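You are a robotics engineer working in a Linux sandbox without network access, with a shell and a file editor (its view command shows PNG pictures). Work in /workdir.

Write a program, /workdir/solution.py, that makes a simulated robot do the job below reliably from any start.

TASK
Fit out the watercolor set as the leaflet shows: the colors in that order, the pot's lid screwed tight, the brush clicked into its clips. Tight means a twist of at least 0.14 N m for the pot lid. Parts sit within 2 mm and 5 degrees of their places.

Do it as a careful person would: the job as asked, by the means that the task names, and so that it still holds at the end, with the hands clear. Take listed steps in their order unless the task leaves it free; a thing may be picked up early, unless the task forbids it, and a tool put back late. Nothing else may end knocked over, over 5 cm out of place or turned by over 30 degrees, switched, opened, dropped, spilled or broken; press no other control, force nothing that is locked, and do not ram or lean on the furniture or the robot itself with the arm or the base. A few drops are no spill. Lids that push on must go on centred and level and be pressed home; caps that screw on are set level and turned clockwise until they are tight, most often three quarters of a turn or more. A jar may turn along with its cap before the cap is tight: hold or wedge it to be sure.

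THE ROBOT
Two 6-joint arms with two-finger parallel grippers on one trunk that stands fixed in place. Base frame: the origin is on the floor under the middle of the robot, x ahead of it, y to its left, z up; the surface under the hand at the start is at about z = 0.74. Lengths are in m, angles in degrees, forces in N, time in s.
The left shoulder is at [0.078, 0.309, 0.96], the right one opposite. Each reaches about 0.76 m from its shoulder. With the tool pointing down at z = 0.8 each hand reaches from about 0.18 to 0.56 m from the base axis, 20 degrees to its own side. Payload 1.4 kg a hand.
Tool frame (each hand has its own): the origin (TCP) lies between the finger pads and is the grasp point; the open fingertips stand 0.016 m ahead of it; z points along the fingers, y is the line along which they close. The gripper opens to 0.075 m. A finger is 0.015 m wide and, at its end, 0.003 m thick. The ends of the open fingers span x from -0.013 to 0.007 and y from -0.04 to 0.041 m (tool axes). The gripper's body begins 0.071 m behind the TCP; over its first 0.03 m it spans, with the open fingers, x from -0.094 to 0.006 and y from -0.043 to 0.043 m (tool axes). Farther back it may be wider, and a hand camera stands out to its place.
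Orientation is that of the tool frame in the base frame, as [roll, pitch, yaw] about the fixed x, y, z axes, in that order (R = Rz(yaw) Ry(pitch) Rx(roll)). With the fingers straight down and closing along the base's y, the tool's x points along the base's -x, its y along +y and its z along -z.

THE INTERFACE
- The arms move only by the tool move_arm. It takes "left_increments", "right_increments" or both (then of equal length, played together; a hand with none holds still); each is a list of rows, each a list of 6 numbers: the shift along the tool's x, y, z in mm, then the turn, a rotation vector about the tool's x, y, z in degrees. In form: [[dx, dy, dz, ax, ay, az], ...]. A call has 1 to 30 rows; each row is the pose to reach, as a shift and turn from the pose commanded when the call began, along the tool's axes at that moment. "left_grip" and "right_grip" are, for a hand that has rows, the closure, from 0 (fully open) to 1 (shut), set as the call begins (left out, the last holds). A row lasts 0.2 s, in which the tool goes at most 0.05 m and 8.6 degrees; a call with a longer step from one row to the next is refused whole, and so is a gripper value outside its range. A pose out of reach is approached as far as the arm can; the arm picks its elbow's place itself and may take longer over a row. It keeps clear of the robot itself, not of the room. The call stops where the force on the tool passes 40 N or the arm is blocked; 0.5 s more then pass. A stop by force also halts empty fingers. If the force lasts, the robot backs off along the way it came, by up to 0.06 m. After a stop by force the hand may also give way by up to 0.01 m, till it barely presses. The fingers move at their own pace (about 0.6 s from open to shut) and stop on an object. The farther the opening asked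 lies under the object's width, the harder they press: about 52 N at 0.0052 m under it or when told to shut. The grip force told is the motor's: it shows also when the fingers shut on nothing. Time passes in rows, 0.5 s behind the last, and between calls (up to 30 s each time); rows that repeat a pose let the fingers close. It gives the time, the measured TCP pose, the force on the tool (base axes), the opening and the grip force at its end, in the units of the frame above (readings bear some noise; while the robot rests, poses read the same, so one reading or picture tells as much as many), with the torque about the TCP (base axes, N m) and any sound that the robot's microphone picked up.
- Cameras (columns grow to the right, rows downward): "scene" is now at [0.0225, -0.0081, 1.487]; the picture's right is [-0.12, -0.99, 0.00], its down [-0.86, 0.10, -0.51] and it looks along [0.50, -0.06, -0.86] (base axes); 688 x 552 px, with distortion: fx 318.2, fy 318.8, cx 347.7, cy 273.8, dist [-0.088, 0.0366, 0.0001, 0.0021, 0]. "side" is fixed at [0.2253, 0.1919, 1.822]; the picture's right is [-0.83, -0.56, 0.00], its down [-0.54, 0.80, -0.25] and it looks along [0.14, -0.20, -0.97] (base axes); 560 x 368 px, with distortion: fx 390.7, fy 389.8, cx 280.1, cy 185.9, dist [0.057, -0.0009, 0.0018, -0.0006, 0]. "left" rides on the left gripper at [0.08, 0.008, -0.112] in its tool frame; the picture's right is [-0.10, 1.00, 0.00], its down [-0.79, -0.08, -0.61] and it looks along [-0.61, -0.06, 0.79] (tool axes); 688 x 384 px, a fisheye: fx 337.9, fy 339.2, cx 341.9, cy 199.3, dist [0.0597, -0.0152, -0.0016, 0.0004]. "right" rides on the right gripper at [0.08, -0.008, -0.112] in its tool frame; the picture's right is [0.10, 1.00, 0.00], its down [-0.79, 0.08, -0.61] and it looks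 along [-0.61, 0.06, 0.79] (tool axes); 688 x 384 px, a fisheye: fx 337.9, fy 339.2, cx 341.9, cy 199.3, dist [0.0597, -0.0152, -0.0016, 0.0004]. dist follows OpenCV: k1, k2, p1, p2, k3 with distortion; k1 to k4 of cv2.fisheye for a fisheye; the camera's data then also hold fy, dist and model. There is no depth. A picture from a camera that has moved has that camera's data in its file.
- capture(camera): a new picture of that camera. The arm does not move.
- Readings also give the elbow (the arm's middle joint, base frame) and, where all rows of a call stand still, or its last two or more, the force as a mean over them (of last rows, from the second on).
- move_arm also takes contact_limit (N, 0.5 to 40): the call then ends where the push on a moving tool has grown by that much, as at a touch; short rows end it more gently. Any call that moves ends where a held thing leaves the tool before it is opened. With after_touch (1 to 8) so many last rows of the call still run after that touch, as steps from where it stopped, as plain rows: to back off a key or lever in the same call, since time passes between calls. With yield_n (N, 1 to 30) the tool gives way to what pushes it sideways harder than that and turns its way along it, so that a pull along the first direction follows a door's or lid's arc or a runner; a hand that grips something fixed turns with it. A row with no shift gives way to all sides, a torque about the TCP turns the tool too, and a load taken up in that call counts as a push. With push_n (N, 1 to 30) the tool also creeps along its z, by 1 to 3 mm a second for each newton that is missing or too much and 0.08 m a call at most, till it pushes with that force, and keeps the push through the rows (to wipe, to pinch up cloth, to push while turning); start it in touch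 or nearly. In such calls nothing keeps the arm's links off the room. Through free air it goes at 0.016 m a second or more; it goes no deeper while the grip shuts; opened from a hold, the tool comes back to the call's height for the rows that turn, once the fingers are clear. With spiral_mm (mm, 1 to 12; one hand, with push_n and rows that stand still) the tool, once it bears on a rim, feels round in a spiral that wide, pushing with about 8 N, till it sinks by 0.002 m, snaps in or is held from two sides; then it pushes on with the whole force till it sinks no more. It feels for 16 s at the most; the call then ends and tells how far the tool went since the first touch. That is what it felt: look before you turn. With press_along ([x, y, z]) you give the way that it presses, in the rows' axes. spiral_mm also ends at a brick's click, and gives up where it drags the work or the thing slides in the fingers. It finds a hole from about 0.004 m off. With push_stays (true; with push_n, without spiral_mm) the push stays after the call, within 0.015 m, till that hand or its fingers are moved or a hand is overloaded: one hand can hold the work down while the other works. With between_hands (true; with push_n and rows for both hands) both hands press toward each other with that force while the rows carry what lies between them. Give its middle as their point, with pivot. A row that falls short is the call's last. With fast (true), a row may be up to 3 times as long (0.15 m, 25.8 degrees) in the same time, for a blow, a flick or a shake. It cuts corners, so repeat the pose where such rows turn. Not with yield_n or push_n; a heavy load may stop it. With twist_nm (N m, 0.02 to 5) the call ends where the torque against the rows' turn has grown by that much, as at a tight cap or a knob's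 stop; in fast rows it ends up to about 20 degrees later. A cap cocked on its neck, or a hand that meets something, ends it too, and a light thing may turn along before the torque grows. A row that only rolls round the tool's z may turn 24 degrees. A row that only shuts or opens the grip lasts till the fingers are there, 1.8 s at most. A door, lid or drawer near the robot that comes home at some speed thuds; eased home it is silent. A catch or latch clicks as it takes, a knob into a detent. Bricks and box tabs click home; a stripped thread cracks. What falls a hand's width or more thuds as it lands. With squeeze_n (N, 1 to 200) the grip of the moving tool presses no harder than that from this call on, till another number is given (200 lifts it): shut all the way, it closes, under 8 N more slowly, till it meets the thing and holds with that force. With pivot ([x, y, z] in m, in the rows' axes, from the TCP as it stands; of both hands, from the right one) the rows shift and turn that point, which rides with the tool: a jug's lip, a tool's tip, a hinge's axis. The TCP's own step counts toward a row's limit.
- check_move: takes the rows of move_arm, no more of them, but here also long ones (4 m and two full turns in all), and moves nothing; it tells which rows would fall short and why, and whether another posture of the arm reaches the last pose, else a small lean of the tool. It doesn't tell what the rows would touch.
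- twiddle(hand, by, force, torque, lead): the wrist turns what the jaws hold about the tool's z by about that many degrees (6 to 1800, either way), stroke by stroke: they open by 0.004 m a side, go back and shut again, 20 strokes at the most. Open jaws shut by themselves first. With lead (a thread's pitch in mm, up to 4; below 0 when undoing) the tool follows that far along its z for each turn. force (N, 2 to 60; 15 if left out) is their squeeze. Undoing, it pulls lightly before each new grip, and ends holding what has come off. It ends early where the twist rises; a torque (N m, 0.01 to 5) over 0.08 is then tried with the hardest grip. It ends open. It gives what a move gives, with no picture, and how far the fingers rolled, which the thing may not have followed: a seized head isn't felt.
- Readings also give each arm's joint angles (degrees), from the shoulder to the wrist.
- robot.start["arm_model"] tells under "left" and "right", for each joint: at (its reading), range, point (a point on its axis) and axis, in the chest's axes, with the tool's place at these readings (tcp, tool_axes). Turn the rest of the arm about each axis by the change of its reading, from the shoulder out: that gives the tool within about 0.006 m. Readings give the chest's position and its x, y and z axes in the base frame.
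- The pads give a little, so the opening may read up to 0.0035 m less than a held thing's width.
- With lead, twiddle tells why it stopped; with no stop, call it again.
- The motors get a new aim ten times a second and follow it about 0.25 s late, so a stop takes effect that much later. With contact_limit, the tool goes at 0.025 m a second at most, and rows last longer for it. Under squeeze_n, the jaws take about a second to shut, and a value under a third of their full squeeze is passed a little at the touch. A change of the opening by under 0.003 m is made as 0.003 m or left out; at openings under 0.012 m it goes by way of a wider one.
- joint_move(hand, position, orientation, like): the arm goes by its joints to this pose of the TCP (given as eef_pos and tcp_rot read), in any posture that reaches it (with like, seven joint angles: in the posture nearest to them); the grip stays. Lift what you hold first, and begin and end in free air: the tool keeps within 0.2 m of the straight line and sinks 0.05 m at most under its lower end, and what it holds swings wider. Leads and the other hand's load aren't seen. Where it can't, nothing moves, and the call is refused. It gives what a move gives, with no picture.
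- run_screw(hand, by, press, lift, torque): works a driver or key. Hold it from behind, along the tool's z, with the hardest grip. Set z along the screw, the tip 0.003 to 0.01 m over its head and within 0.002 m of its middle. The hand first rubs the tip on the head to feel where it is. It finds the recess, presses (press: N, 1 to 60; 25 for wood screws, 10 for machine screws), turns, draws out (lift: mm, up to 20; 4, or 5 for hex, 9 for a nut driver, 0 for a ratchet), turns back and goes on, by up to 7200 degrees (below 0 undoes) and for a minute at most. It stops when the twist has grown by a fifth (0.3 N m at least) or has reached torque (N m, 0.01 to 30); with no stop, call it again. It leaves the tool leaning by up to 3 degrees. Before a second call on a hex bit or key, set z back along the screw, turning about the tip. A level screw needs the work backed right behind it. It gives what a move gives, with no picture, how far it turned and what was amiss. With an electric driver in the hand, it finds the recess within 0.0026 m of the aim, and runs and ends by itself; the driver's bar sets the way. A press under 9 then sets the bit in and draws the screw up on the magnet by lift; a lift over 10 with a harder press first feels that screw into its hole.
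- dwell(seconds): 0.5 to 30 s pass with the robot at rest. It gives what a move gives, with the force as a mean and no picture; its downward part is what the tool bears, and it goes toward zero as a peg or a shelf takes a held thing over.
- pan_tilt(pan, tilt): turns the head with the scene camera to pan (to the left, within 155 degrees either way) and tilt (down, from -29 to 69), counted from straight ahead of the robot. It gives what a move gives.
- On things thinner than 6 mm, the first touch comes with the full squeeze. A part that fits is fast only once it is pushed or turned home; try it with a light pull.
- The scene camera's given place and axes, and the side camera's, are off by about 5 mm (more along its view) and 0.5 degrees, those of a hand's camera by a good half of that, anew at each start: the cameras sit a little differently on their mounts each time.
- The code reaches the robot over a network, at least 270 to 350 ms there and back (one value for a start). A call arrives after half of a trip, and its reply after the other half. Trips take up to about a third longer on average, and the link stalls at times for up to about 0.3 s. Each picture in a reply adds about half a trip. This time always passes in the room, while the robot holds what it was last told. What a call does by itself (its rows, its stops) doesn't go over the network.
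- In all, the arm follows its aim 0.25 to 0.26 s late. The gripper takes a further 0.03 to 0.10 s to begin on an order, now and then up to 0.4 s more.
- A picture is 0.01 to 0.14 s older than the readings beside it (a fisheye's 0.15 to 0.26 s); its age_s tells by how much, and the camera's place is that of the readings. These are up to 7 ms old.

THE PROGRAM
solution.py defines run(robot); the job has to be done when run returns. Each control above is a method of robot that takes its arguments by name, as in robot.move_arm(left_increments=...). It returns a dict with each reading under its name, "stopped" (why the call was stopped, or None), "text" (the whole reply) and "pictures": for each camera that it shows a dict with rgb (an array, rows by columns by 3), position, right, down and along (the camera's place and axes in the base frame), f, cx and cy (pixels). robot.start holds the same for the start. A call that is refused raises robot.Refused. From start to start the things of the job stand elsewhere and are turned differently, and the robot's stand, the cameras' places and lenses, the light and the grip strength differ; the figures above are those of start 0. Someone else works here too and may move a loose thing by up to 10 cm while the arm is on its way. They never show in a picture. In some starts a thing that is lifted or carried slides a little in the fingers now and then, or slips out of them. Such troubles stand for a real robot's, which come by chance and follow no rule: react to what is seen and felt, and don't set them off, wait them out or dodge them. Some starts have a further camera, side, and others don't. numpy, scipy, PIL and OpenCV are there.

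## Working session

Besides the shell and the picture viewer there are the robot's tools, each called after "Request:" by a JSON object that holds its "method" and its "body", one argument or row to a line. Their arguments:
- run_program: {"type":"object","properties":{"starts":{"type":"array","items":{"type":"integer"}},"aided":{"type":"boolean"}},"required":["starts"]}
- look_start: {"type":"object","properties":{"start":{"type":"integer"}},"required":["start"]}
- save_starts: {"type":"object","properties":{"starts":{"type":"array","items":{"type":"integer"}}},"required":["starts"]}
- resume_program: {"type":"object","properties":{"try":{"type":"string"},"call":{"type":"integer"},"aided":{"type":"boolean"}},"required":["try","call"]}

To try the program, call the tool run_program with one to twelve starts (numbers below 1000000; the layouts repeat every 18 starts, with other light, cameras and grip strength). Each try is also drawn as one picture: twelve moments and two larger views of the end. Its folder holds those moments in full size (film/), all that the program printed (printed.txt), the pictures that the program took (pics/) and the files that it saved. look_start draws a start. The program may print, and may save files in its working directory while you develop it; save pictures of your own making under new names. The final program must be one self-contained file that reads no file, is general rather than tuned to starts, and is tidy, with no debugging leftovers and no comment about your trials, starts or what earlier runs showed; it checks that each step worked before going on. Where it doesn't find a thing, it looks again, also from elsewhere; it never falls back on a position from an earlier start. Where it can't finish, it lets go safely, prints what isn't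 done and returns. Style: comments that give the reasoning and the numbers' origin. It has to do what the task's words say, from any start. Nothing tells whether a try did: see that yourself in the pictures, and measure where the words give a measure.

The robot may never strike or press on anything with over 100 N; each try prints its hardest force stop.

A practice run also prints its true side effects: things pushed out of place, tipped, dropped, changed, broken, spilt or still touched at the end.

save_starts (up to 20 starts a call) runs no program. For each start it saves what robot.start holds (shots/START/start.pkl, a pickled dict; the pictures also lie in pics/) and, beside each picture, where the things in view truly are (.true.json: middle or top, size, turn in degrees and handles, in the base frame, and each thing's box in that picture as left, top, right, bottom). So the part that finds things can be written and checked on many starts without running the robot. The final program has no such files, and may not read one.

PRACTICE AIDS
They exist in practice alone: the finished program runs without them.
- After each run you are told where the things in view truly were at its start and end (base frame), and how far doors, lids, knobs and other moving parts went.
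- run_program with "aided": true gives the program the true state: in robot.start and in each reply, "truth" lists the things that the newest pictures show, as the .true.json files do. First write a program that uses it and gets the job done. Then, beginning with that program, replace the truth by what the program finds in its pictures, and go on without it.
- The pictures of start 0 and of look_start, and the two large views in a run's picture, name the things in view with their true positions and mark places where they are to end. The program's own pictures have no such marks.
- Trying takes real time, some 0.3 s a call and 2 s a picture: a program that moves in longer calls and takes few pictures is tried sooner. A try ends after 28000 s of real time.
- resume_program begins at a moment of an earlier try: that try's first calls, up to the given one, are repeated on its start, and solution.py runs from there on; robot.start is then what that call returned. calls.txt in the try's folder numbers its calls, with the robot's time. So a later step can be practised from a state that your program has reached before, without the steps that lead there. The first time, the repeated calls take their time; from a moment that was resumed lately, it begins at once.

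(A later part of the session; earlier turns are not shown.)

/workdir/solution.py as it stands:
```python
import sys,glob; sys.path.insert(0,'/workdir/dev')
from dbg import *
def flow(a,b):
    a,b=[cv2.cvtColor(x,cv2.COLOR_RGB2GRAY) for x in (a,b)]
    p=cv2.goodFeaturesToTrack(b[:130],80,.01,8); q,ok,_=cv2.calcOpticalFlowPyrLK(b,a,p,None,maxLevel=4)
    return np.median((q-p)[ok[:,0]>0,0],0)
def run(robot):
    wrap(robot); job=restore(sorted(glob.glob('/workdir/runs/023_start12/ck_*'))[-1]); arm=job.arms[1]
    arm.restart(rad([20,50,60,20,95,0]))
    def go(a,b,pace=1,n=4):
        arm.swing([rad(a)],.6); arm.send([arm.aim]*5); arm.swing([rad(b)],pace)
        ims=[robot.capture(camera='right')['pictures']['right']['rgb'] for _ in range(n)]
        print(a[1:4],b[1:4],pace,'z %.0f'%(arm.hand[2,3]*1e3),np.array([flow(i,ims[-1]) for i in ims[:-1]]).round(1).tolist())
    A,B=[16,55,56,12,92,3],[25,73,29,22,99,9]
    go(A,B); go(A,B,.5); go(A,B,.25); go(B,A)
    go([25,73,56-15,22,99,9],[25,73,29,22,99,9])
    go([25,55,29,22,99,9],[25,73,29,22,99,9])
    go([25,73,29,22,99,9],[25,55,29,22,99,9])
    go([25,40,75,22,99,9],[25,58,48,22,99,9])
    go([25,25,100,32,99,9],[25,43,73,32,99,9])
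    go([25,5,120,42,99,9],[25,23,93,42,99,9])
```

```bash
cd /workdir && ls && cat dev/driver_full.py && wc -l src/*.py && cat build.py && cat dev/dbg.py
```

```text
build.py
dev
pics
runs
shots
solution.py
src
src_021
start0
tmp
import sys; sys.path.insert(0,'/workdir/dev')
from dbg import *
def run(robot):
    def go():
        job=Job(wrap(robot)); job.explore(); job.fit_out(); job.review(); job.finish(); note('UNDONE',job.undone())
    guarded(go,3600,14)
   252 src/p1_base.py
   255 src/p2_shape.py
    84 src/p3_models.py
    53 src/p3b_grasps.py
    67 src/p4_find.py
   320 src/p4b_parts.py
    73 src/p5_kin.py
   232 src/p6_arm.py
   133 src/p7_terrain.py
   128 src/p7b_plan.py
   249 src/p8_bench.py
   152 src/p9_hands.py
   286 src/pA_fit.py
   184 src/pB_job.py
  2468 total
import glob,sys
parts=sorted(glob.glob('/workdir/src/p*.py'))
s='\n\n\n'.join(open(p).read().strip('\n') for p in parts)+'\n'
open('/workdir/dev/lib.py','w').write(s)
if len(sys.argv)>1: open('/workdir/solution.py','w').write(s)
print(len(s.splitlines()),'lines')
"""development harness: logging, overlays, checkpoints"""
import lib, pickle, cv2, numpy as np, time, os, gzip, traceback
from lib import *
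from kin0 import Log
np.set_printoptions(precision=1,suppress=True,linewidth=220)
F=[None]; R=[None]; T0=time.time()
def note(*w):
    if F[0] is None: F[0]=open('notes.txt','a')
    print('[%d]'%(R[0].n if R[0] else 0),*w,file=F[0],flush=True)
NAMES={id(getattr(lib,n)):n for n in('BLOCK','RACK','CAKE','POT','LID','DISH','BRUSH','JAR')}
for n in ('BLOCK','RACK','CAKE','POT','LID','DISH','BRUSH','JAR'):
    lib.__dict__.update({'_S%s%d'%(n,k):s for k,s in enumerate(getattr(lib,n).solids)}); NAMES.update({id(s):'_S%s%d'%(n,k) for k,s in enumerate(getattr(lib,n).solids)})
for k,v in FINGER_SOLIDS.items():
    for i,s in enumerate(v): lib.__dict__['_F%d%d'%(k,i)]=s; NAMES[id(s)]='_F%d%d'%(k,i)
def _get(p): 
    d={k:v for k,v in p.__dict__.items() if k not in('smooth','grain','open_view')}; return d
def _set(p,d): p.__dict__.update(d); p.smooth=cv2.GaussianBlur(p.rgb.astype(np.float32),(0,0),.6)
Picture.__getstate__=_get; Picture.__setstate__=_set
Picture.__copy__=lambda p:(lambda q:(q.__dict__.update(p.__dict__),q)[1])(Picture.__new__(Picture))
Terrain.__getstate__=lambda t:dict(heights=t.heights,grown={})
class P(pickle.Pickler):
    def persistent_id(s,o):
        if isinstance(o,(Log,Replay)): return 'robot'
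        return NAMES.get(id(o))
class Un(pickle.Unpickler):
    def persistent_load(s,k): return R[0] if k=='robot' else getattr(lib,k)
def dump(o,f):
    with gzip.open(f,'wb',1) as h: P(h).dump(o)
def load(f): return Un(gzip.open(f,'rb')).load()
def draw(p,items,k=2):
    im=cv2.resize(p.rgb,None,fx=k,fy=k,interpolation=cv2.INTER_CUBIC); im=np.clip(255*(im/255.)**.75,0,255).astype(np.uint8)
    for it,col in zip(items,((255,0,255),(0,255,255),(255,255,0),(255,0,0))):
        pts=find_edges(it[0],it[1],p,2,it[2] if len(it)>2 else ())[0]
        for u in p.project(apply(it[1],pts)) if len(pts) else []:
            cv2.circle(im,tuple(np.round(((u+.5)*k-.5)*16).astype(int).tolist()),12,col,-1,cv2.LINE_AA,4)
    return im
def show(tag,p,*items):
    os.makedirs('raw',exist_ok=True); dump((p,items,R[0].last.get('truth')),'raw/%04d_%s.pkl'%(R[0].n,tag))
def wrap(robot):
    R[0]=Log(robot); return R[0]
def mark(job,name):
    dump((R[0].n,job),'ck_%04d.pkl'%R[0].n); note('MARK',name,'real %.0f'%(time.time()-T0),'clock',R[0].__dict__.get('clock'))
def restore(path):
    n,job=load(path)
    if R[0]: R[0].n=n
    new=Job.__new__(Job); fresh={p.name:p for p in [make_rack(),make_pot(),make_lid(),make_jar(),make_dish(),make_brush()]+[make_cake(*c) for c in {**WARM,**COOL}.items()]}
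    for old in set(job.parts+[job.pot,job.lid,job.jar]):
        for k,v in fresh[old.name].__dict__.items():
            if k not in('T','seat','last_seen') and not k.startswith('state_') or k not in old.__dict__: setattr(old,k,v)
    return job
KEY={'rack':'pan rack','cake':'watercolor cake','pot':'water pot','lid':'pot lid','dish':'mixing dish','brush':'travel brush'}
def truth(job,part,seat):
    """nearest true thing of that kind, in the true block frame"""
    tr=R[0].last.get('truth')
    if not tr: return
    b=[t for t in tr if 'block' in t['name']]
    if not b: return
    b=b[0]; B=shift(*b['centre'][:2],.74)@rz(b['yaw']); want=apply(seat,part.middle if part.shape is not JAR else (0,0,.023))
    if part.shape is BRUSH: want=np.array([-.010,-.064,.028])
    c=[(apply(inv(B),np.array(t['centre']))-want,t) for t in tr if KEY[part.name.split()[-1]]==t['name']]
    if c:
        d,t=min(c,key=lambda e:np.linalg.norm(e[0])); note('TRUE',part.name,d*1e3,'tilt',t['tilt'],'yaw',round((t['yaw']-b['yaw']+90)%180-90,1),t['foot_top_z'])
lib.note=note; lib.show=show; lib.truth=truth; lib.mark=mark
def tr(*names):
    for t in R[0].last.get('truth') or []:
        if any(n in t['name'] for n in names) and 'board' not in t['name']: note('   T',t['name'],t['centre'],'yaw',t['yaw'],'tilt',t['tilt'],t['foot_top_z'],{k:v for k,v in t.items() if k not in('name','centre','yaw','tilt','foot_top_z','box','size')} or '')
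def extra(reply):
    return [l for l in reply['text'].split('\n') if not l.startswith(('left_','right_','clock','chest','head','right joints','left joints'))]
def guarded(f):
    try: f()
    except Exception: note('CRASH',traceback.format_exc())
    note('END real %.0f'%(time.time()-T0))
class Done(BaseException): pass
class Replay:
    """plays a run's log back, for offline debugging"""
    class Refused(Exception): pass
    def __init__(s,run):
        import kin0
        from PIL import Image
        s.d='/workdir/runs/'+run; s.L=kin0.readlog(s.d); s.start=s.L[0][2]; s.files={n:c['file'] for n,_,c,_,_ in kin0.shots(s.d)}; s.i=0; s.n=0; s.last={}
        s.first=s.L[1][2]['n']-1
    def __getattr__(s,name):
        def f(**kw):
            from PIL import Image
            s.i+=1
            if s.i>=len(s.L): raise Done()
            nm,_,r=s.L[s.i]; s.n=r['n']
            if nm!=name: print('replay parts at',s.n,nm,name); raise Done()
            if name=='capture': r['pictures'][kw['camera']]['rgb']=np.array(Image.open(s.files[r['n']]))
            s.last=r
            return r
        return f
def replay(run):
    import sys
    F[0]=sys.stdout; R[0]=Replay(run); lib.show=lambda *a:None; lib.mark=lambda *a:None
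    return R[0]
def resume(run,n):
    """the job at the last checkpoint before call n, with the log set to play on from there"""
    import glob
    rp=replay(run); f=[f for f in sorted(glob.glob(rp.d+'/ck_*')) if int(f[-8:-4])<=n][-1]
    job=restore(f); rp.i=rp.n-rp.first; return job
def keep(tag,*things): dump((things,R[0].last.get('truth'),R[0].start.get('truth')),'keep_%04d_%s.pkl'%(R[0].n,tag))
lib.keep=keep
class Capped(BaseException): pass
CAP=[1e9,1e9]; TROUBLES=[0]
_note=note
def note(*w):
    _note(*w)
    if w and w[0]=='TROUBLE': TROUBLES[0]+=1
    if time.time()-T0>CAP[0] or TROUBLES[0]>CAP[1]: CAP[:]=1e9,1e9; raise Capped()
lib.note=note
def guarded(f,seconds=1e9,troubles=1e9):
    CAP[:]=seconds,troubles
    try: f()
    except Capped: note('CAPPED')
    except Exception: note('CRASH',traceback.format_exc())
    note('END real %.0f'%(time.time()-T0))
```

```bash
cd /workdir && cat src/pA_fit.py src/pB_job.py
```

```text
# ----------------------------------------------------------------------------
# Fitting the parts in
# ----------------------------------------------------------------------------

def slanted(part, side, tilt, across, height):
    """A part's pose in its seat's frame with the corner on one side lowest, moved toward that side and
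    lifted (mm). At full tilt (1) its far edges are 5 mm higher, which is the depth of the hollows."""
    half = part.corners[part.corners[:, 2] < MM, :2].max(0)
    side = unit(np.array(side)) if part.round else np.array(side)
    x, y = side * 2.5 * MM / half * tilt
    return shift(np.r_[side * across, height] * MM) @ about(np.r_[side * half, 0], from_twist(np.array([0, 0, 0, -y, x, 0])))


SLANTS = [(side, tilt) for tilt in (1, 0.7, 0.45, 0.2) for side in ((1, 1), (1, -1), (-1, 1), (-1, -1))]


def run_up(part):
    """How far short of its seat a part comes down (mm). Along a rack the next cake is only 6 mm off."""
    return np.array([-3 if part.shape is CAKE else -4.5, -4.5])


def perches(part):
    """How a part may sit, in its seat's frame, if it isn't home: an edge on the rim, all on it, or upside down."""
    if part.shape is BRUSH:
        return [shift(6 * MM, 0, 0)]
    return ([slanted(part, side, 1, -2.5, 0) for side in ((1, 0), (-1, 0), (0, 1), (0, -1))]
            + [slanted(part, side, 0, 2.5, 4.6) for side, _ in SLANTS[:4]] + list(part.flips))


class Fitter(Hands):
    def slant_costs(self, arm, part, hand, opening, S, terrain):
        """What each of the SLANTS into the seat S costs, for a hand that holds the part at `hand`.
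        The terrain is too coarse for fingers between cakes, so their gap to those is reckoned here."""
        keys = ((run_up(part), 6), (run_up(part), 0), (1, 0))
        hands = S @ np.array([[slanted(part, side, tilt, *key) for key in keys] for side, tilt in SLANTS]) @ hand
        costs = effort(arm, hands.reshape(-1, 4, 4), opening, terrain, 8 * MM).reshape(hands.shape[:2]).max(1)
        tips, gap = apply(hands, hand_points(opening, arm.side)[0]), np.full(len(SLANTS), 2.5 * MM)
        for T, solid in self.screens(part):
            if solid is CAKE.solids[0]:
                gap = np.minimum(gap, solid.distance(apply(inv(T), tips)).min((1, 2)))
        return np.minimum(costs, 99) + [12 * (1 - tilt) for _, tilt in SLANTS] + 1.5 * (2.5 - gap / MM)

    def fitting_costs(self, part, goal, terrain):
        """The cost of the best slant for each arm, grasp and symmetry. Round parts have room all round."""
        costs = efforts(self.arms, part, part.grasps, goal[None], terrain, True)[:, :, 0]
        for a, g, k in [] if part.round else np.argwhere(np.isfinite(costs)):
            hand = part.symmetries[k] @ part.grasps[g].hand
            costs[a, g, k] = self.slant_costs(self.arms[a], part, hand, part.grasps[g].width, goal, terrain).min()
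        return costs

    def insert(self, move, seat):
        """Sets the held part into a hollow. That leaves under 1 mm a side and has no lead-in, and the arm
        can't be aimed so well. So the part comes down corner first, slides toward the hollow's corner
        till the walls stop it, and is levelled there: that catches about 4 mm either way."""
        part, arm, back, bias = move.part, move.arm, run_up(move.part), np.zeros(3)
        spin = part.spun_like(np.eye(4), inv(self.block @ seat) @ move.end)
        costs = self.slant_costs(arm, part, spin @ inv(move.held), move.grasp.width, self.block @ seat, self.terrain())
        note("costs", costs[:8])
        for _ in range(4):
            side, tilt = SLANTS[costs.argmin()]
            note("insert", side, tilt)
            picture = self.carry(move, self.block @ seat @ slanted(part, side, tilt, back - 2, 20) @ spin)
            S = self.block_under(move, picture) @ seat
            show("hover", picture, (BLOCK, S @ inv(seat), self.screens()))
            keys = ((tilt, back - 2, 13), (tilt, back, 6), (tilt, back, -2.5), (tilt, 3, -3), (tilt, 8, -3), (0, 6, -3), (0, 2, -3))
            arm.glide(*[S @ shift(bias) @ slanted(part, side, *key) @ spin @ inv(move.held) for key in keys], step=2.5 * MM)
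            note("level", to_twist(inv(S @ spin) @ arm.hand @ move.held) / sigmas(1, 1), arm.reply[arm.name + "_force"])
            picture, _ = self.in_hand(move)
            off = apply(inv(self.block_under(move, picture) @ seat) @ arm.hand @ move.held, part.middle) - part.middle
            note("set", off / MM)
            truth(self, part, seat)
            # On the rim it is 4.6 mm too high.
            if off[2] < 3.5 * MM:
                return self.let_go(move)
            arm.glide(raised(arm.hand, 0.018), step=4 * MM)
            # The arm would miss in the same way again, so the next try leans and aims against the miss.
            miss = np.clip(off[:2], -5 * MM, 5 * MM)
            bias[:2] -= 0.4 * miss
            costs += [2 * (other == side) + miss @ other / (4 * MM) for other, _ in SLANTS]
        raise Trouble("the %s doesn't go in" % part.name)

    def cap(self, move, seat):
        """Sets the lid level on the pot's neck. When centred it sinks 5.5 mm lower than on the rim."""
        part, arm = move.part, move.arm
        spin = part.spun_like(np.eye(4), inv(self.block @ seat) @ move.end)
        for _ in range(4):
            S = self.block_under(move, self.carry(move, self.block @ raised(seat, 0.026) @ spin)) @ seat
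            hand = S @ spin @ inv(move.held)
            arm.settle(raised(hand, 10 * MM), UP, MM, 2 * MM)
            arm.glide(raised(hand, -3 * MM), step=2 * MM)
            note("capped", (arm.hand - hand)[:3, 3] / MM)
            if (arm.hand - hand)[2, 3] < 2.5 * MM:
                return self.let_go(move)
            arm.glide(raised(hand, 0.018), step=4 * MM)
        raise Trouble("the lid doesn't go on the pot")

    def clip(self, move, seat):
        """Lays the brush in its clips and presses it till it snaps in. Nothing there sets it lengthwise, and it
        snaps only within 2 mm of its place, so it is pressed where the picture shows it within about 1 mm.
        Where it doesn't snap even so, the picture is off, and it is tried a little to either side."""
        part, arm = move.part, move.arm
        spin = part.spun_like(np.eye(4), inv(self.block @ seat) @ move.end)
        S = self.block_under(move, self.carry(move, self.block @ raised(seat, 0.025) @ spin)) @ seat
        arm.snapped = False
        for along in np.array([0, 1.5, -1.5, 0.7, -0.7]) * MM:
            for attempt in range(6):
                hand = S @ shift(0, 0, along) @ spin @ inv(move.held)
                arm.settle(raised(hand, 8 * MM), UP, MM, 2 * MM)
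                arm.glide(raised(hand, -MM), step=2 * MM)
                picture, _ = self.in_hand(move)
                S = self.block_under(move, picture) @ seat
                fit = part.fit(arm.hand @ move.held, [picture], loosely(S @ spin, (1.5, 1.5, 10), (1.5, 1.5, 30)), wobble=STEADY)
                off = apply(inv(S) @ fit.T, part.middle) - part.middle - (0, 0, along)
                note("in clips %.2f" % fit.merit, along / MM, off / MM, (arm.hand - hand)[:3, 3] / MM, arm.snapped)
                show("clips", picture, (BRUSH, fit.T), (BLOCK, S @ inv(seat), self.screens()))
                truth(self, part, seat)
                if arm.snapped or np.linalg.norm(off[:2]) < 2.5 * MM and abs(off[2]) < (0.8 + 0.15 * attempt) * MM:
                    self.press_home(arm)
                    break
                arm.glide(raised(arm.hand, 0.015), step=4 * MM)
            truth(self, part, seat)
            if arm.snapped:
                self.clicked = True
                return self.let_go(move)
            arm.glide(raised(arm.hand, 0.015), step=4 * MM)
        raise Trouble("the brush doesn't click into its clips")

    @staticmethod
    def press_home(arm):
        """Bears down harder and harder, and once more after the snap. From 25 N on the handle slides in the fingers."""
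        hand = arm.hand
        for force in (10, 15, 20, 24):
            snapped = arm.snapped
            reply = arm.press([hand], force)
            note("press", force, reply[arm.name + "_force"], reply.get("heard"), (arm.hand - hand)[:3, 3] / MM)
            if snapped and force > 10:
                break
        arm.press([hand], 0)

    def judge(self, part, seat, pictures, benefit=0.03):
        """Notes where a part on the block is, and tells whether that is its seat. A free fit can bend to
        stray edges, so the seat is held against the likely wrong poses, each with the same play.
        The seat has the benefit of the doubt by so much support."""
        S = self.block @ seat
        options = dict(screens=self.screens(part) + [(self.block, BLOCK.solids[0])], wobble=sigmas(0.4, 0.08))
        seated, *others = [part.held_to(S @ T, pictures, **options) for T in (np.eye(4), *perches(part))]
        wrong = max(others, key=lambda fit: fit.support)
        free = part.refine(np.array([wrong.T, seated.T, part.T]), pictures, **options)
        note("JUDGE", part.name, "seated %.2f/%.2f wrong %d %.2f free %.2f/%.2f" % (seated.merit, seated.support, others.index(wrong), wrong.support, free.merit, free.support),
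             to_twist(inv(S) @ part.spun_like(free.T, S)) / sigmas(1, 1), to_twist(inv(S) @ seated.T) / sigmas(1, 1))
        for k, picture in enumerate(pictures):
            show("judge%d" % k, picture, (part.shape, free.T, options["screens"]), (part.shape, S, options["screens"]))
        truth(self, part, seat)
        if (seated.merit > 0.4 and seated.support + benefit > max(wrong.support, free.support - 0.12, 0.48)
                and not part.mistaken(seated.T, pictures)):
            part.T, part.seat, part.last_seen = seated.T, inv(self.block) @ seated.T, S[:3, 3]
        elif free.merit > 0.42:
            part.lies(part.spun_like(free.T, S), self.terrain(part))
        else:
            part.T = part.seat = None
        return part.seat is not None

    def set_by_block(self, picture):
        """The picture, with its camera's place taken from the block in it."""
        picture.T = self.block @ inv(self.sight(picture, self.screens())) @ picture.T
        return picture

    def two_views(self, arm, spot):
        """Close pictures of a spot on the block, slanting and from sides far apart, so that heights show."""
        terrain = self.terrain()
        poses, q = self.viewpoints(arm, spot, terrain, (0.16, 0.185, 0.21, 0.25))
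        if not len(poses):
            raise Trouble("the %s hand can't look at the block" % arm.name)
        sights = (poses @ arm.lens)[:, :3, 3] - spot
        costs = ((angle_between(sights, UP) - 40) / 15) ** 2 + np.linalg.norm(sights, axis=1) / 0.04 + np.abs(q - arm.q).max(1)
        pairs = costs[:, None] + costs + (np.maximum(65 - angle_between(sights[:, None], sights), 0) / 12) ** 2
        pictures = []
        for i in sorted(np.unravel_index(pairs.argmin(), pairs.shape), key=lambda i: np.abs(q[i] - arm.q).max()):
            self.travel(arm, poses[i], terrain, opening=0.075)
            pictures.append(self.set_by_block(arm.look()))
        return pictures

    def check(self, part, seat, arm):
        """Looks whether the part that the arm has just left sits in its seat."""
        return self.judge(part, seat, self.two_views(arm, apply(self.block @ seat, part.middle)))

    # -- the lid

    def run_down(self, lid, force):
        """Turns the lid clockwise, stroke by stroke, by the 525 degrees of its thread and some to spare.
        It is pressed down meanwhile, for from 8 N on the pot stays put while the thread runs free."""
        terrain = self.terrain(lid)
        costs = efforts(self.arms, lid, TURNING_GRASPS, lid.T[None], terrain, False)[:, :, 0]
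        sweeps = (150, 120, 100, 80, 60, 40, 30)
        costs = np.array([np.max([np.roll(costs, -k, 2) for k in range(sweep // 10 + 1)], 0) + 300 / sweep for sweep in sweeps])
        if np.isinf(costs.min()):
            raise Trouble("no hand can turn the lid")
        s, a, g, k = np.unravel_index(costs.argmin(), costs.shape)
        sweep, arm, grasp, seat = sweeps[s], self.arms[a], TURNING_GRASPS[g], lid.seat
        arc = rz(10 * k + np.arange(sweep, -1, -5)) @ grasp.hand
        note("run down", arm.name, sweep, "lean %.0f" % angle_between(grasp.hand[:3, 2], -UP), costs.min())
        self.travel(arm, raised(lid.T @ arc[0], 0.034), self.terrain(), opening=grasp.wide)
        S = self.sight(arm.look(), self.screens()) @ seat
        for turned in range(0, 580, sweep):
            sunk = min(turned / 360 * PITCH, seat[2, 3] / MM - BLOCK_FLOOR - LID_DOWN)
            poses = raised(S, -sunk * MM) @ arc
            if turned:
                arm.swing(arm.joints_for(raised(poses[::-1], 0.018)))
            arm.settle(poses[0], UP, 3 * MM, 2.5 * MM)
            arm.grip(0.0, squeeze_n=40)
            holding = abs(arm.opening - grasp.width + MM) < 3.5 * MM
            if holding:
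                arm.press(poses[:1], force)
                reply = arm.press(poses, force)
                note("stroke", turned, arm.opening, reply[arm.name + "_force"], reply[arm.name + "_ft_torque"], to_twist(inv(poses[-1]) @ arm.hand) / sigmas(1, 1), reply.get("heard"))
                arm.press(poses[-1:], 0)
            arm.grip(grasp.wide)
            arm.glide(raised(arm.hand, 0.018))
            if not holding:
                raise Trouble("the fingers don't get hold of the lid")
        pictures = self.two_views(arm, lid.centre)
        for height in (LID_DOWN, LID_SET):
            lid.T = self.block @ raised(seat, (BLOCK_FLOOR + height) * MM - seat[2, 3])
            if self.judge(lid, inv(self.block) @ lid.T, pictures, 0.08):
                break

    def meeting(self, move, other):
        """A pose of the held pot, well over the table, in which the other hand can come to its foot along
        its axis and which leaves both arms the most room. Random poses are bred toward that."""
        low, high = np.array([(0.34, -0.15, 0.98, -180, 60, -180), (0.44, 0.15, 1.14, 180, 130, 180)])
        tries = self.chance.uniform(low, high, (60000, 6))
        for spread in (0.1, 0.05, 0.02, 0):
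            poses = shifts(tries[:, :3]) @ rz(tries[:, 3]) @ ry(tries[:, 4]) @ rz(tries[:, 5])
            room = move.arm.kin.room(move.arm.joints_for(poses @ inv(move.held)))
            for back in (0, self.STANDOFF):
                room = np.minimum(room, other.kin.room(other.joints_for(poses @ shift(0, 0, -back)) * (1, 1, 1, 1, 1, 0)))
            best = np.argsort(-room)[:50]
            tries = np.repeat(tries[best], 200, 0)
            tries = np.clip(tries + self.chance.normal(size=tries.shape) * spread * (high - low), low, high)
        note("meeting", poses[best[0], :3, 3] / MM, poses[best[0], :3, 2], room[best[0]])
        if room[best[0]] < 5:
            raise Trouble("the hands can't meet")
        return poses[best[0]]

    def tighten(self, move):
        """The pot turns in its recess long before the lid is tight. So one hand holds the lid in mid-air,
        and the other takes the pot by its foot, along its axis, and turns it with the wrist's roll alone."""
        arm, terrain = next(arm for arm in self.arms if arm is not move.arm), self.unexplored()
        self.carry(move, self.meeting(move, arm))
        # On the pot's axis with a bite of 22 mm, rolled to the beginning of a stroke.
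        hand = move.arm.hand @ move.held @ shift(0, 0, 6 * MM)
        hand = hand @ turn(2, -rad(80) - arm.joints_for(hand)[5] * arm.kin.sign[5])
        arm.swing(route(arm, hand @ shift(0, 0, -self.STANDOFF), terrain), opening=0.075)
        try:
            for _ in range(5):
                arm.glide(hand)
                idle = np.mean([self.roll(arm) for _ in range(5)][1:])
                arm.grip(0.0, squeeze_n=200)
                note("foot closed", arm.opening, move.arm.opening, "idle %.2f" % idle)
                if abs(arm.opening - 0.037) > 4 * MM:
                    raise Trouble("the fingers don't get hold of the pot")
                twists = [0]
                for _ in range(36):
                    twists.append(self.roll(arm) - idle)
                    if np.mean(twists[-2:]) > self.TWIST:
                        self.tight = True
                        return
                arm.grip(0.07)
        finally:
            arm.grip(0.075)
            arm.glide(arm.hand @ shift(0, 0, -self.STANDOFF))
            arm.swing(route(arm, self.rest_pose(arm), terrain))
            arm.restart(arm.q)
        raise Trouble("the lid doesn't get tight")

    TWIST = 0.25        # N m over the wrist's own friction: 0.14 are asked, and a reading is good to 0.04
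    STANDOFF = 0.085

    @staticmethod
    def roll(arm):
        """Rolls the wrist clockwise by a small step. Returns the twist that this takes."""
        aim = arm.aim + rad([0, 0, 0, 0, 0, 4]) * arm.kin.sign
        reply = arm.send([aim, aim])
        torque = -np.array(reply[arm.name + "_ft_torque"]) @ arm.hand[:3, 2]
        note("twist %.1f lag %.2f torque %.3f" % (np.degrees(arm.q[5]), np.degrees(arm.aim - arm.q)[5], torque), reply.get("heard"), reply[arm.name + "_force"], arm.opening)
        return torque
# ----------------------------------------------------------------------------
# The job
# ----------------------------------------------------------------------------

class Job(Fitter):
    PATIENCE = 7000     # seconds after which nothing more is tried; the job takes about 1500

    def __init__(self, robot):
        super().__init__(robot)
        self.racks = [make_rack(), make_rack()]
        self.rows = [[make_cake(*colour) for colour in row.items()] for row in (WARM, COOL)]
        self.pot, self.lid, self.jar, self.dish, self.brush = make_pot(), make_lid(), make_jar(), make_dish(), make_brush()
        self.parts = [*self.racks, *self.rows[0], *self.rows[1], self.pot, self.lid, self.dish, self.brush]
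        for cake in self.rows[0] + self.rows[1]:
            cake.rivals = [other for other in self.rows[0] + self.rows[1] if other is not cake]
        self.tight = self.clicked = False

    def plan(self, part, goal):
        """The next transfer toward the goal: straight there if that is easy, else by way of a free spot."""
        terrain, stops, move = self.terrain(part), NO_POSES, None
        if np.isinf(efforts(self.arms, part, part.grasps, part.T[None], terrain, False).min()):
            return None
        fitting = self.fitting_costs(part, goal, terrain)
        for ways, count, easy in ((part.resting, 0, 5), (part.lying[0][0], 60, np.inf), (part.resting, 150, np.inf)):
            stops = np.concatenate([stops, free_places(part, ways, terrain, self.top, count)]) if count else stops
            move = first_transfer(self.arms, part, part.grasps, stops, goal, terrain, fitting)
            if move is not None and move.cost < easy:
                break
        return move

    def attempt(self, step, done, count, part):
        """Repeats a step on a part till it is done, making ready anew after any trouble."""
        for _ in range(count):
            if done() or max(arm.clock for arm in self.arms) > self.PATIENCE:
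                break
            try:
                self.recover()
                step()
            except Trouble as trouble:
                part.setbacks += 1
                note("TROUBLE", trouble)
        return done()

    def advance(self, part, goal):
        """Brings a part a step nearer to a goal. On the last step it is left in the hand, and the
        transfer is returned."""
        if part.T is None:
            self.find(part)
        move = self.plan(part, goal)
        if move is None:
            return self.drag(part)
        note("PLAN", part.name, move.arm.name, "w %.0f lean %.0f %.0f cost %.1f" % (move.grasp.width / MM, angle_between((move.start @ move.grasp.hand)[:3, 2], -UP),
             angle_between((move.end @ move.grasp.hand)[:3, 2], -UP), move.cost), "last" if move.last else move.end[:3, 3] / MM)
        self.take(move)
        return move if move.last else self.lay(move)

    def intruder(self, part, goal):
        """A loose part that lies where another is to go."""
        for other in self.parts:
            if other is not part and other.T is not None and other.seat is None:
                if Terrain().add(other.T, other.shape.solids).under(apply(goal, footprint(part)), 0).max() > goal[2, 3]:
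                    return other

    def install(self, part, seat, fit_in):
        """Gets a part into its seat (block's frame)."""
        def step():
            other = self.intruder(part, self.block @ seat)
            if other is not None:
                move = self.advance(other, free_places(other, other.resting, self.terrain(), self.top, 1)[0])
                return move and self.lay(move)
            move = self.advance(part, self.block @ seat)
            if move is not None:
                fit_in(move, seat)
                if not self.check(part, seat, move.arm):
                    raise Trouble("the %s doesn't sit right" % part.name)

        mark(self, part.name)
        return self.attempt(step, lambda: part.seat is not None, 12, part)

    def screw_on(self, seat):
        """Puts the pot in its seat, the lid on the pot, and runs the lid down its thread."""
        pot, lid = self.pot, self.lid

        def down():
            return lid.seat is not None and lid.seat[2, 3] < (BLOCK_FLOOR + LID_DOWN + 2) * MM

        for force in (12, 16, 20):
            if not (self.install(pot, seat, self.insert) and self.install(lid, raised(pot.seat, LID_SET * MM), self.cap)):
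                return
            mark(self, "run_down")
            self.attempt(lambda: self.run_down(lid, force), lambda: lid.seat is None or down(), 2, lid)
            if down():
                self.parts = [self.jar if part is pot else part for part in self.parts if part is not lid]
                self.jar.T, self.jar.seat = pot.T, pot.seat
                return

    def close_pot(self, seat):
        """Leaves the pot in its seat with its lid screwed tight."""
        jar = self.jar

        def step():
            if self.install(jar, seat, self.insert):
                mark(self, "tighten")
                move = first_transfer(self.arms, jar, JAR_LEANING_GRASPS, NO_POSES, jar.T, self.terrain(jar))
                if move is None:
                    raise Trouble("no hand can lift the pot by its lid")
                self.take(move)
                try:
                    self.tighten(move)
                except Trouble as trouble:
                    if self.load.arm.astray:
                        raise
                    note("TROUBLE", trouble)
                self.insert(move, seat)
                self.check(jar, seat, move.arm)

        if jar not in self.parts:
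            self.screw_on(seat)
        if jar in self.parts:
            self.attempt(step, lambda: self.tight, 4, jar)
            self.install(jar, seat, self.insert)

    def fit_out(self):
        """The leaflet's steps: racks, warm cakes, cool cakes, pot, lid, dish, brush. What is done is passed over."""
        def hollow(centre):
            return shift(np.r_[centre, BLOCK_FLOOR] * MM)

        # Either rack fits either pocket.
        for rack, centre in zip(self.racks, POCKETS):
            self.install(rack, hollow(centre), self.insert)
        for rack, row in zip(self.racks, self.rows):
            for cake, x in zip(row, CELLS):
                if rack.seat is not None:
                    self.install(cake, rack.seat @ shift(x * MM, 0, RACK_FLOOR * MM), self.insert)
        self.close_pot(hollow(POT_RECESS))
        self.install(self.dish, hollow(DISH_RECESS), self.insert)
        if not self.clicked:
            self.brush.seat = None
        self.install(self.brush, shift(np.array(BRUSH_PLACE) * MM) @ ry(-90), self.clip)

    def review(self):
        """Looks the whole set over once more. A cake that sits right shows that its rack does."""
        self.recover()
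        mark(self, "review")
        seated = [part for part in self.parts if part.seat is not None and part not in self.racks]
        spots = np.array([self.block[:3, 3]] + [part.centre for part in seated])
        arm = min(self.arms, key=lambda arm: np.linalg.norm(self.block[:3, 3] - arm.kin.foot))
        pictures = [self.set_by_block(picture) for picture in self.survey(arm, spots, 4)]
        for part in seated:
            self.judge(part, part.seat, sorted(pictures, key=lambda picture: picture.worth(part.centre[None])[0])[-3:], 0.15)

    def undone(self):
        """What is left of the job."""
        left = ["the %s isn't in its place" % part.name for part in self.parts if part.seat is None]
        return left + ["the lid isn't tight"] * (not self.tight) + ["the brush hasn't clicked in"] * (not self.clicked)

    def finish(self):
        """Sets down whatever is held, and takes the hands away."""
        for _ in range(4):
            try:
                self.recover()
                return self.park()
            except Trouble:
                continue


def run(robot):
    job = Job(robot)
    try:
        job.explore()
        for _ in range(3):
            job.fit_out()
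            try:
                job.review()
            except Trouble as trouble:
                note("TROUBLE", trouble)
                continue
            if not job.undone():
                break
    except Trouble as trouble:
        print("Stopped:", trouble)
    finally:
        job.finish()
    print("Not done: " + "; ".join(job.undone()) if job.undone() else "The set is fitted out.")
```

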